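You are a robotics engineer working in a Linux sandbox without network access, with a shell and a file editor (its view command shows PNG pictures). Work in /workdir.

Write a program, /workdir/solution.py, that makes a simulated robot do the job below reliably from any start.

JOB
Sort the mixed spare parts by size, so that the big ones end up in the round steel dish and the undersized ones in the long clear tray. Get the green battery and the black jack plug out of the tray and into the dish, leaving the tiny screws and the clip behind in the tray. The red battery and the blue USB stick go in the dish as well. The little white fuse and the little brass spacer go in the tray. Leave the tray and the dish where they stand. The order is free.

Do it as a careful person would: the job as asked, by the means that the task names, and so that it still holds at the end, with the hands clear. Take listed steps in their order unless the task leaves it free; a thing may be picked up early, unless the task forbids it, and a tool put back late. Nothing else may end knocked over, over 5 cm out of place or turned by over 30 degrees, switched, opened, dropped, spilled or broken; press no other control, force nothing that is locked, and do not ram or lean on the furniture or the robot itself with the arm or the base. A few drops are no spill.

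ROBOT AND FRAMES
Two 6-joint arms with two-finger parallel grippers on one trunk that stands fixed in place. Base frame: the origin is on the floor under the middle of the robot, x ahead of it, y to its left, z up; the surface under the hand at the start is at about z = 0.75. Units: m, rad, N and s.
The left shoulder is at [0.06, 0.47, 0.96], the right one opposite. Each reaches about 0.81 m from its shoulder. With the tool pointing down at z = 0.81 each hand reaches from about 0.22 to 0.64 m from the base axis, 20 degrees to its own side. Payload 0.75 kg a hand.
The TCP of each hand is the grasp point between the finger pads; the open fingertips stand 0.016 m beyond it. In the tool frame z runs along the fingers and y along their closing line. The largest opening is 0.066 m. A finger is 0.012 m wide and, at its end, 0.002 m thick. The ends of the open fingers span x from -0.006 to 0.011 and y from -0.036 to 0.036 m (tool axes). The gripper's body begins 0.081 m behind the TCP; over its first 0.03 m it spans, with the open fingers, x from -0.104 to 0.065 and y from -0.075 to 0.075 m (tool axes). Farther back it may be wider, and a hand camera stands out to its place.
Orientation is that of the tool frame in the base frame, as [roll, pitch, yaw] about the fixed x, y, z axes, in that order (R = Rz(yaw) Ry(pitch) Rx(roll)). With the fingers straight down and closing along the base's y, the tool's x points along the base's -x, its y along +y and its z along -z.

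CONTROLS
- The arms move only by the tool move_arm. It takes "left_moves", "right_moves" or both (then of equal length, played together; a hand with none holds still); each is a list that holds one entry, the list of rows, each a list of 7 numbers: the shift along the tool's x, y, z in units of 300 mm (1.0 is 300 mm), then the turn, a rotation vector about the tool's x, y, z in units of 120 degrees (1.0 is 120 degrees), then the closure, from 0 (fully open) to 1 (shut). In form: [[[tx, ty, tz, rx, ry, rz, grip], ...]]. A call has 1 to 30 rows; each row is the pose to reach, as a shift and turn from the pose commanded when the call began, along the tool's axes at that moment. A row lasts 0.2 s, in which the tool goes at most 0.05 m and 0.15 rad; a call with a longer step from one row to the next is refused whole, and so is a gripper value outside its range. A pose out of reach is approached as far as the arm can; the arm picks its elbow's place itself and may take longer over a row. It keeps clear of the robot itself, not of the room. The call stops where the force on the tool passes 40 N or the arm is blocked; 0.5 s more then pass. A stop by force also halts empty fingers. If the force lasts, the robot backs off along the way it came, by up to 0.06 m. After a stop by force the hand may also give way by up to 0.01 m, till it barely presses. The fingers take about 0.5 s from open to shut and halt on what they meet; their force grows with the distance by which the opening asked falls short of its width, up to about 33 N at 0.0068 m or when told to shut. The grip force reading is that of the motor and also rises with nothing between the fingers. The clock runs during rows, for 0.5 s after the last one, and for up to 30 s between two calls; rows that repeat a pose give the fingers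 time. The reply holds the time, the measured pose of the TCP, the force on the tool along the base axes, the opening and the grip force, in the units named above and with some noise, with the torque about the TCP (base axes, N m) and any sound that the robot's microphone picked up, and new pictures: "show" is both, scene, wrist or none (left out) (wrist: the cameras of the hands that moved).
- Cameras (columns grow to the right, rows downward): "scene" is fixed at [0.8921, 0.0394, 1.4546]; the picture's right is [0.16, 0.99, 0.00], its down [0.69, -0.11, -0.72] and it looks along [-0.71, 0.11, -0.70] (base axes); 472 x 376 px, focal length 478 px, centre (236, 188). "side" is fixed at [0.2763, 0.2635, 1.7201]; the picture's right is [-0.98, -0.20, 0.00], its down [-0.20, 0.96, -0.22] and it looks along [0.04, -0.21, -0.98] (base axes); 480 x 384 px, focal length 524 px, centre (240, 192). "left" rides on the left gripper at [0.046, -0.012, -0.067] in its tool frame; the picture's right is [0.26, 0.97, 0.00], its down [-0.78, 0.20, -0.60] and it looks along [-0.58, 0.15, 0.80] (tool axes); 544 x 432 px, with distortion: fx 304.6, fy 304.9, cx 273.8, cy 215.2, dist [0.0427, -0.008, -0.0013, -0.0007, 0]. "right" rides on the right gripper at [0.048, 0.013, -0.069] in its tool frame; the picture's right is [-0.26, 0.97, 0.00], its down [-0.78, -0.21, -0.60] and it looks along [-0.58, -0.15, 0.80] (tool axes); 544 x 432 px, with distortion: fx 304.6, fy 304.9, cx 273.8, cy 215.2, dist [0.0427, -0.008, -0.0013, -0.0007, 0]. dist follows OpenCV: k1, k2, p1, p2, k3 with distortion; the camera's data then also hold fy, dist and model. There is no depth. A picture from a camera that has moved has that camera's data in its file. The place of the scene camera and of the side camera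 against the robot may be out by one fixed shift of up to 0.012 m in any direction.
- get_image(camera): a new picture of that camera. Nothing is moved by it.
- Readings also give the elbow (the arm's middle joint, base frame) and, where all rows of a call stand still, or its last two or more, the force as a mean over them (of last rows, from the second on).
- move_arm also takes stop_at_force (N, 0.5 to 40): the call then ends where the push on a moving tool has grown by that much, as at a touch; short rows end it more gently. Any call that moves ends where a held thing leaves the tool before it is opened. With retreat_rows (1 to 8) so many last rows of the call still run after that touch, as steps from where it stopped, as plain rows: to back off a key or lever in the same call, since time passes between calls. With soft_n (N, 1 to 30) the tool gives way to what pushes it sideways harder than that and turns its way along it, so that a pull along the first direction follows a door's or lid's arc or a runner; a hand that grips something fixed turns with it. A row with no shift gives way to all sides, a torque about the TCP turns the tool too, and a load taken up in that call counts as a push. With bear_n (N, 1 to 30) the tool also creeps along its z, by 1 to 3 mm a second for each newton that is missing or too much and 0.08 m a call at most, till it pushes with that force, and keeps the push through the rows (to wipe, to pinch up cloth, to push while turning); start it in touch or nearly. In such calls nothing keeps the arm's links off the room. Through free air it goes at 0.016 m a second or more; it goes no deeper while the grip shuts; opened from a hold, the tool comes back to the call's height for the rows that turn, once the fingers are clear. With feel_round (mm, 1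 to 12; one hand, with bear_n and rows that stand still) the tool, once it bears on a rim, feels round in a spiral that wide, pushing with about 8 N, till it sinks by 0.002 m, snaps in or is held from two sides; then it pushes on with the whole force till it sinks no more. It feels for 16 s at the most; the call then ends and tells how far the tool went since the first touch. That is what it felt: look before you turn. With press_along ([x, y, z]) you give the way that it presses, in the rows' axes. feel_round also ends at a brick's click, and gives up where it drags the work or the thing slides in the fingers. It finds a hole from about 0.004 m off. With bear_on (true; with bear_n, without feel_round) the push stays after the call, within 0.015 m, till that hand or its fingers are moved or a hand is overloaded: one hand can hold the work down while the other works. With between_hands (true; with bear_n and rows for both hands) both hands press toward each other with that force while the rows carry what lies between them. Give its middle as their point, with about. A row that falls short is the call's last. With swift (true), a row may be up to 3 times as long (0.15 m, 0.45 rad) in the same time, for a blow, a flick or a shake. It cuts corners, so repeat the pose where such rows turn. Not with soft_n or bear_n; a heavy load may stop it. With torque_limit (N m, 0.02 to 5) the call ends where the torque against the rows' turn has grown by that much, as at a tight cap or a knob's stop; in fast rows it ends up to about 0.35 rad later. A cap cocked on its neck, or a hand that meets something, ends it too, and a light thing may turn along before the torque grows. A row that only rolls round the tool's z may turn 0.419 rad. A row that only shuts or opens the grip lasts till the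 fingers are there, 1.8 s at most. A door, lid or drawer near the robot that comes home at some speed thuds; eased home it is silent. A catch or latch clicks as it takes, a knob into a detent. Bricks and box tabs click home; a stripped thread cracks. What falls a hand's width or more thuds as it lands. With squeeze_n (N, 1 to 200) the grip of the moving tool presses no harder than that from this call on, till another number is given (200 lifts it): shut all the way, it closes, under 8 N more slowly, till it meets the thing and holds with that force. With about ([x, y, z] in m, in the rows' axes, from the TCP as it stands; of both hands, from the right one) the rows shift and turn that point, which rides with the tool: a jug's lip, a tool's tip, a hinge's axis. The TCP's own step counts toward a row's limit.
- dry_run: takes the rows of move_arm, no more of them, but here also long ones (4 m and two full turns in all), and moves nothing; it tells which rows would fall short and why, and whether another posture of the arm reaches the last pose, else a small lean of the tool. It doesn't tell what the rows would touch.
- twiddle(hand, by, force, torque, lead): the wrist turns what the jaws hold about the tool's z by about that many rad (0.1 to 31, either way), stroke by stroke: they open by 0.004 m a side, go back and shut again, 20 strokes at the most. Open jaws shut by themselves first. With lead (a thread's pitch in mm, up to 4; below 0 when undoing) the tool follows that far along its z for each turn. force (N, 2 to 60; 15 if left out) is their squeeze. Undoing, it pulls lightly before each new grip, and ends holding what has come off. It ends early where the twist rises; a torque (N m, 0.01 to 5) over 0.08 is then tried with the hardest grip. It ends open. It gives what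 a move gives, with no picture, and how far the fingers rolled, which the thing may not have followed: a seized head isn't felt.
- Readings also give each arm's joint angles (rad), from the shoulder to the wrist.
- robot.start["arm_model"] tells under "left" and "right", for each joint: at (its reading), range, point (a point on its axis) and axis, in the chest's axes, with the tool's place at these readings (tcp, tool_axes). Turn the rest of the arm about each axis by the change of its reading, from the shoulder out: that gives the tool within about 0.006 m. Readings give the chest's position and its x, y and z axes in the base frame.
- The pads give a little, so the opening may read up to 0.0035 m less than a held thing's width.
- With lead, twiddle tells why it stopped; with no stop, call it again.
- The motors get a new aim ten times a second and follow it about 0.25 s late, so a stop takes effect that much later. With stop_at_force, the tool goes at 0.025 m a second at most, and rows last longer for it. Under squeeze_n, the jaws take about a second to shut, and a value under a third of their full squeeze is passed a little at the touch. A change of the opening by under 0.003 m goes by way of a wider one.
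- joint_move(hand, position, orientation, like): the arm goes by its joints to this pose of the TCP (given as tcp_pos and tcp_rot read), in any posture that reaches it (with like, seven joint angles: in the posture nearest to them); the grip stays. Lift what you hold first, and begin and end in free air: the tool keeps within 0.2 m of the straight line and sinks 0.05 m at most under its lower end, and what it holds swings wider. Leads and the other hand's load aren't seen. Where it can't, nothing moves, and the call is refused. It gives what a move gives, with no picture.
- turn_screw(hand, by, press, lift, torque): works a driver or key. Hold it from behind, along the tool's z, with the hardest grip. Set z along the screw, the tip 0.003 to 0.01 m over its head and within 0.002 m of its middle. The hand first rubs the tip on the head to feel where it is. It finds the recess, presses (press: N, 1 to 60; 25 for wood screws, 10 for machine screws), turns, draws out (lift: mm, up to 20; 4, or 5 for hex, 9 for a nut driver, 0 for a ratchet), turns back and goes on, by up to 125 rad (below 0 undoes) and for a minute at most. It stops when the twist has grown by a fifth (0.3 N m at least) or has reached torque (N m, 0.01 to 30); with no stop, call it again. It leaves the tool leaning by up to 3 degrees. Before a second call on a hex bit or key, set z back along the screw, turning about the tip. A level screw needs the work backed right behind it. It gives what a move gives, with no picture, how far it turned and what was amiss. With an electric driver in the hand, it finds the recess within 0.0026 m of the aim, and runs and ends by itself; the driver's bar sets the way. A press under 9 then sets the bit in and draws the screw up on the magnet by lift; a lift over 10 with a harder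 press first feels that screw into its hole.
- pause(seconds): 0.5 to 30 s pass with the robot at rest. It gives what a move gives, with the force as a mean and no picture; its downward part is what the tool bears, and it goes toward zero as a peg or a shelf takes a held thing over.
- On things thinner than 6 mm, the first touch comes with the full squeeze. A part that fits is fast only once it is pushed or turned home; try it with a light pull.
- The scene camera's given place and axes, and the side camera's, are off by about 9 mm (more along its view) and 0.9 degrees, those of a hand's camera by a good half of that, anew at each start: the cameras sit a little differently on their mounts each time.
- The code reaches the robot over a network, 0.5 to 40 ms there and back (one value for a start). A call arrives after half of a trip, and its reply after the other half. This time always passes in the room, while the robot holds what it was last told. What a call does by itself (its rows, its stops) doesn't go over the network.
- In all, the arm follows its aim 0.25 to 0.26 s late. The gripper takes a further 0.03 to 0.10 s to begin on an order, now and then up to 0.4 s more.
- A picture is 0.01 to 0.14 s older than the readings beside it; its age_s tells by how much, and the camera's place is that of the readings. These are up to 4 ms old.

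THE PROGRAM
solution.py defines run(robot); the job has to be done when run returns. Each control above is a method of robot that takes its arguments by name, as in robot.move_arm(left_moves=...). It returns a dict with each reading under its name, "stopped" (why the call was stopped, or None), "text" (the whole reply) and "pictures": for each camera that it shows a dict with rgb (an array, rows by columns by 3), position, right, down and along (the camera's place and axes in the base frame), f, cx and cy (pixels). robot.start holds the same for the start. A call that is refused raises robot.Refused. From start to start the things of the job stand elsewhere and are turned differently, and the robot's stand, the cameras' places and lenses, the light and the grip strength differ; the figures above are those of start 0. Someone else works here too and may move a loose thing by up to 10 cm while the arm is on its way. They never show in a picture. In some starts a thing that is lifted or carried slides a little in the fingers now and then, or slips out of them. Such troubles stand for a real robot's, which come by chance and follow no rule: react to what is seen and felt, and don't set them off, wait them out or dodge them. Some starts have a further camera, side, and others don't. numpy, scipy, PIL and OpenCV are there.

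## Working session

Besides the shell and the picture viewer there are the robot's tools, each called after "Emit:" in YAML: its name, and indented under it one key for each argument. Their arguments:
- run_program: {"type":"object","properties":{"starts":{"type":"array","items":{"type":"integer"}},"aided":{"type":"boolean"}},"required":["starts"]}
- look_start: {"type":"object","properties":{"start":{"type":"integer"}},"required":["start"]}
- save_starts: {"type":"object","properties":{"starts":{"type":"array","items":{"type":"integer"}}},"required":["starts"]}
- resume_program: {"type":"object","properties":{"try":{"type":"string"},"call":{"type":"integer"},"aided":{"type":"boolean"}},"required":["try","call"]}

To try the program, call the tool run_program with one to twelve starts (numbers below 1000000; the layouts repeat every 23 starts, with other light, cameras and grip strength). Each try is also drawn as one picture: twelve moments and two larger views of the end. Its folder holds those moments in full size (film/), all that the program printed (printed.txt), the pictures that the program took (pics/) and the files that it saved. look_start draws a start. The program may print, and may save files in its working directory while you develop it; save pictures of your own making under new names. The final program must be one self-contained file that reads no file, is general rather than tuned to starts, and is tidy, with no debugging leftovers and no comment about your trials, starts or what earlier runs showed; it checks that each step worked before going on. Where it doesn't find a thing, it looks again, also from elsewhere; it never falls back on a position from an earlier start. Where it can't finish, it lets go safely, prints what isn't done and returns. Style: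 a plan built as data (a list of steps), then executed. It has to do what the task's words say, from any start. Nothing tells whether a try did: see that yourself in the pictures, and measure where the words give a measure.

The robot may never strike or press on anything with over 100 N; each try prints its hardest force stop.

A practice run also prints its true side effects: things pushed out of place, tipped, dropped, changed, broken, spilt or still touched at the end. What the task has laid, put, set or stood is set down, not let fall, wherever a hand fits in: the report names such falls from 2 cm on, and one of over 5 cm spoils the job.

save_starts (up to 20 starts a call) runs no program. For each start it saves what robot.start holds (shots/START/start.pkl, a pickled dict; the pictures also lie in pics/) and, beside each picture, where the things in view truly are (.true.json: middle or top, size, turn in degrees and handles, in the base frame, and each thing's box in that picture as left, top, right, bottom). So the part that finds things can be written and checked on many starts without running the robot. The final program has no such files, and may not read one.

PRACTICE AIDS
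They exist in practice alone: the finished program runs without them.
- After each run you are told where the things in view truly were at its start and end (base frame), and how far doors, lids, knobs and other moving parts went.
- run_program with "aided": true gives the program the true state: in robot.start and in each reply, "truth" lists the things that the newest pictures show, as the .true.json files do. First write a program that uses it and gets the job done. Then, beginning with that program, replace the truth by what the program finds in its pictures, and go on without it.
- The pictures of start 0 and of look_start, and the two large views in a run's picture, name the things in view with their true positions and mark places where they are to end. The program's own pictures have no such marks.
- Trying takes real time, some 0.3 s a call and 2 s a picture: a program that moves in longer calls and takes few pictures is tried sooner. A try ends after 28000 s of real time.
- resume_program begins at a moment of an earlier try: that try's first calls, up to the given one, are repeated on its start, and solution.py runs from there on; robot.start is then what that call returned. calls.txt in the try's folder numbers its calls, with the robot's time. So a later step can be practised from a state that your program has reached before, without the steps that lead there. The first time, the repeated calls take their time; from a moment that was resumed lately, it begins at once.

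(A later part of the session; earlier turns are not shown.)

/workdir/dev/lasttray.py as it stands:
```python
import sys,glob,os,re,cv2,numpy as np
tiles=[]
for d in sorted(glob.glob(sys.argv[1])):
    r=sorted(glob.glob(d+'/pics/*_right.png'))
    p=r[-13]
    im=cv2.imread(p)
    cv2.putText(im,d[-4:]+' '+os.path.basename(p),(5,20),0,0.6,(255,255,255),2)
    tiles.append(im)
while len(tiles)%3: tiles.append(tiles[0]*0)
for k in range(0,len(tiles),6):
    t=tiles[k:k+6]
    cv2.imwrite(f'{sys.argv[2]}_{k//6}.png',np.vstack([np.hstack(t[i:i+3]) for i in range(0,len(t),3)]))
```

```bash
cd /workdir && python dev/lasttray.py 'runs/024_*' /tmp/tray24; ls runs/024_start1026/pics | grep png | tr '\n' ' '; echo; for s in 1029 1034; do echo; echo $s; ls runs/024_start$s/film | tr '\n' ' '; sed -n 24,46p runs/024_start$s/calls.txt | tr '\n' ';'; ls runs/024_start$s/pics | grep png | head -22 | tr '\n' ' '; done; echo; sed -n 205,262p runs/024_start1026/calls.txt | tr '\n' ';'
```

```text
000_left.png 000_right.png 000_scene.png 000_side.png 004_left.png 006_left.png 008_left.png 011_left.png 013_left.png 015_left.png 018_left.png 020_left.png 023_left.png 025_left.png 027_left.png 030_left.png 035_left.png 038_left.png 055_left.png 071_left.png 073_left.png 077_left.png 093_left.png 108_left.png 112_right.png 114_right.png 117_right.png 119_right.png 121_right.png 123_right.png 126_right.png 128_right.png 130_right.png 132_right.png 135_right.png 137_right.png 140_right.png 142_right.png 158_right.png 175_right.png 177_right.png 180_right.png 193_right.png 206_right.png 208_right.png 211_right.png 230_right.png 232_right.png 236_right.png 240_right.png 242_right.png 259_right.png 272_right.png 274_right.png 277_right.png 294_right.png 308_right.png 310_right.png 312_right.png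 314_right.png 316_right.png 318_right.png 321_right.png 323_right.png 325_right.png 327_right.png 329_right.png 331_right.png 333_right.png 337_left.png 339_left.png 341_left.png 343_left.png 345_left.png 347_left.png 349_left.png 351_left.png 353_left.png 356_left.png 358_left.png 360_left.png 

1029
00_0s.png 01_24s.png 02_72s.png 03_102s.png 04_133s.png 05_162s.png 06_203s.png 07_239s.png 08_321s.png 09_398s.png 10_465s.png 11_576s.png 24 31.4 s move_arm;25 31.4 s get_image;26 60.5 s move_arm;27 63.6 s move_arm;28 64.4 s move_arm;29 64.5 s get_image;30 71.7 s move_arm;31 73.1 s move_arm;32 73.8 s move_arm;33 73.9 s get_image;34 77.3 s move_arm;35 78.1 s move_arm;36 78.8 s move_arm;37 79.7 s move_arm;38 80.5 s move_arm;39 81.2 s move_arm;40 82.0 s move_arm;41 82.7 s move_arm;42 83.5 s move_arm;43 85.4 s move_arm;44 87.4 s move_arm;45 94.0 s move_arm;46 95.3 s move_arm;000_left.png 000_right.png 000_scene.png 000_side.png 004_left.png 006_left.png 008_left.png 011_left.png 013_left.png 015_left.png 018_left.png 020_left.png 023_left.png 025_left.png 028_left.png 030_left.png 035_left.png 040_left.png 057_left.png 079_left.png 081_left.png 085_left.png 
1034
00_0s.png 01_25s.png 02_70s.png 03_99s.png 04_121s.png 05_156s.png 06_186s.png 07_231s.png 08_302s.png 09_374s.png 10_439s.png 11_553s.png 24 31.9 s move_arm;25 31.9 s get_image;26 59.7 s move_arm;27 62.6 s move_arm;28 62.6 s get_image;29 69.7 s move_arm;30 71.4 s move_arm;31 71.4 s get_image;32 75.0 s move_arm;33 76.0 s move_arm;34 76.7 s move_arm;35 77.4 s move_arm;36 78.1 s move_arm;37 78.8 s move_arm;38 79.6 s move_arm;39 80.3 s move_arm;40 81.0 s move_arm;41 82.6 s move_arm;42 84.5 s move_arm;43 91.1 s move_arm;44 92.8 s move_arm;45 92.8 s get_image;46 99.4 s move_arm;000_left.png 000_right.png 000_scene.png 000_side.png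 004_left.png 006_left.png 008_left.png 011_left.png 013_left.png 015_left.png 018_left.png 020_left.png 023_left.png 025_left.png 027_left.png 030_left.png 034_left.png 038_left.png 055_left.png 079_left.png 081_left.png 085_left.png 
205 305.6 s dry_run;206 310.5 s move_arm;207 310.5 s get_image;208 311.3 s dry_run;209 315.1 s move_arm;210 315.1 s get_image;211 321.9 s move_arm;212 321.9 s get_image;213 325.4 s move_arm;214 326.1 s move_arm;215 326.8 s move_arm;216 327.6 s move_arm;217 328.3 s move_arm;218 329.0 s move_arm;219 329.7 s move_arm;220 330.5 s move_arm;221 331.3 s move_arm;222 332.0 s move_arm;223 332.7 s move_arm;224 333.4 s move_arm;225 335.3 s move_arm;226 337.2 s move_arm;227 339.0 s move_arm;228 339.0 s get_image;229 339.8 s move_arm;230 340.5 s move_arm;231 341.2 s move_arm;232 341.9 s move_arm;233 342.6 s move_arm;234 343.4 s move_arm;235 344.1 s move_arm;236 345.6 s move_arm;237 347.6 s move_arm;238 349.4 s move_arm;239 351.1 s move_arm;240 351.1 s get_image;241 354.5 s move_arm;242 354.5 s get_image;243 357.0 s dry_run;244 361.7 s move_arm;245 361.7 s get_image;246 363.9 s dry_run;247 364.0 s dry_run;248 365.3 s move_arm;249 366.3 s move_arm;250 367.1 s move_arm;251 367.8 s move_arm;252 368.5 s move_arm;253 369.2 s move_arm;254 369.9 s move_arm;255 370.7 s move_arm;256 371.4 s move_arm;257 372.1 s move_arm;258 373.9 s move_arm;259 375.9 s move_arm;260 380.6 s move_arm;261 380.6 s get_image;262 381.4 s move_arm;
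```

View /tmp/tray24_0.png

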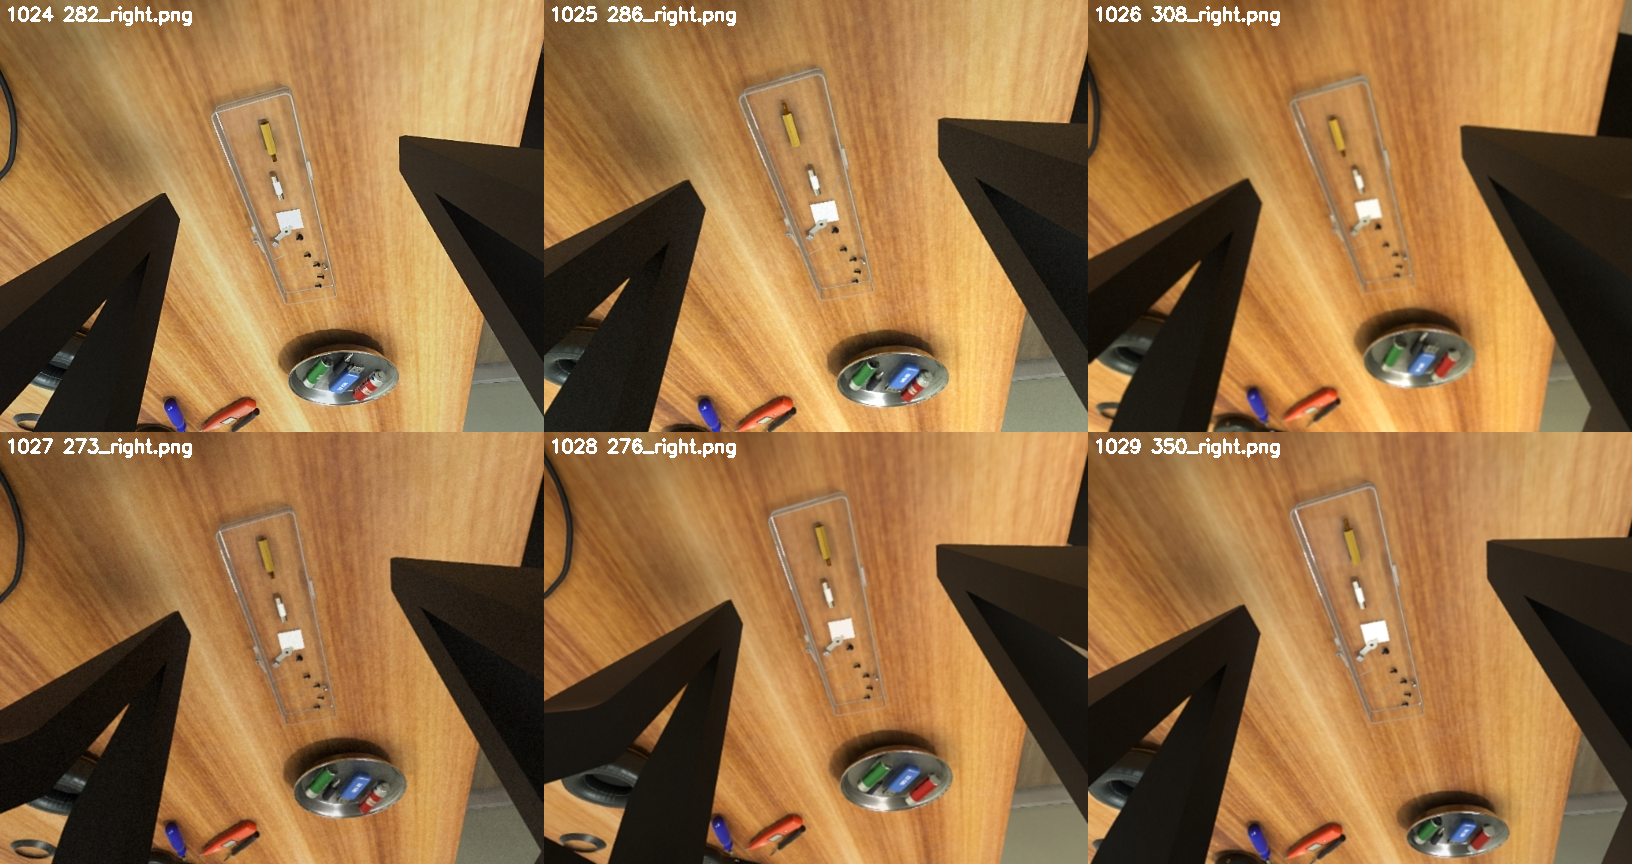

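View /tmp/tray24_1.png

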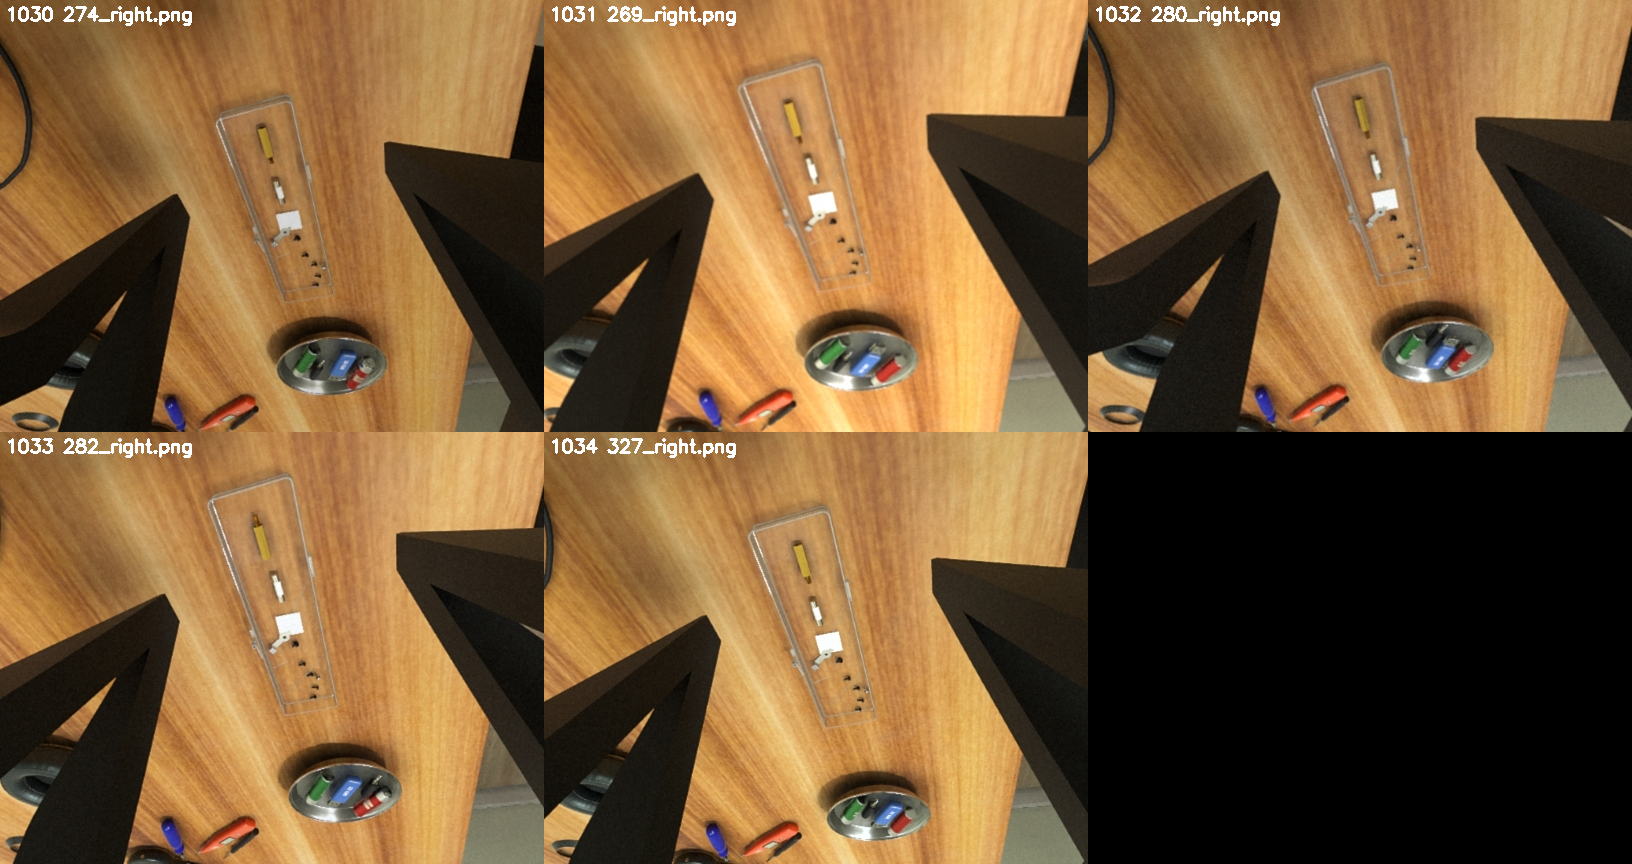

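```bash
cd /workdir && python - <<'E'
import cv2,numpy as np
def t(p,l):
    im=cv2.resize(cv2.imread(p),(544,432)); cv2.putText(im,l,(5,20),0,0.6,(255,255,255),2); return im
d='runs/024_start1026/pics/'
a=[t(d+f'{n}_right.png',str(n)) for n in (206,208,211,230,232,236,240,242,259)]
cv2.imwrite('/tmp/c1026.png',np.vstack([np.hstack(a[i:i+3]) for i in (0,3,6)]))
b=[t('runs/024_start1029/film/'+n+'.png','1029 '+n) for n in ('00_0s','01_24s','02_72s')]+[t('runs/024_start1034/film/'+n+'.png','1034 '+n) for n in ('00_0s','01_25s','02_70s')]
cv2.imwrite('/tmp/cdish.png',np.vstack([np.hstack(b[i:i+3]) for i in (0,3)]))
E
sed -n 170,206p runs/024_start1026/calls.txt | tr '\n' ';'
```

```text
170 263.4 s move_arm;171 264.1 s move_arm;172 264.8 s move_arm;173 265.9 s move_arm;174 267.5 s move_arm;175 268.2 s move_arm;176 269.9 s move_arm;177 271.6 s move_arm;178 272.4 s move_arm;179 272.4 s get_image;180 276.4 s move_arm;181 276.4 s get_image;182 280.2 s move_arm;183 280.3 s get_image;184 283.7 s move_arm;185 284.4 s move_arm;186 285.1 s move_arm;187 285.9 s move_arm;188 286.7 s move_arm;189 287.4 s move_arm;190 288.1 s move_arm;191 288.8 s move_arm;192 289.6 s move_arm;193 290.3 s move_arm;194 291.0 s move_arm;195 291.7 s move_arm;196 293.2 s move_arm;197 294.2 s move_arm;198 296.1 s move_arm;199 297.8 s move_arm;200 299.6 s move_arm;201 299.6 s get_image;202 303.3 s move_arm;203 303.4 s get_image;204 305.5 s move_arm;205 305.6 s dry_run;206 310.5 s move_arm;
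```

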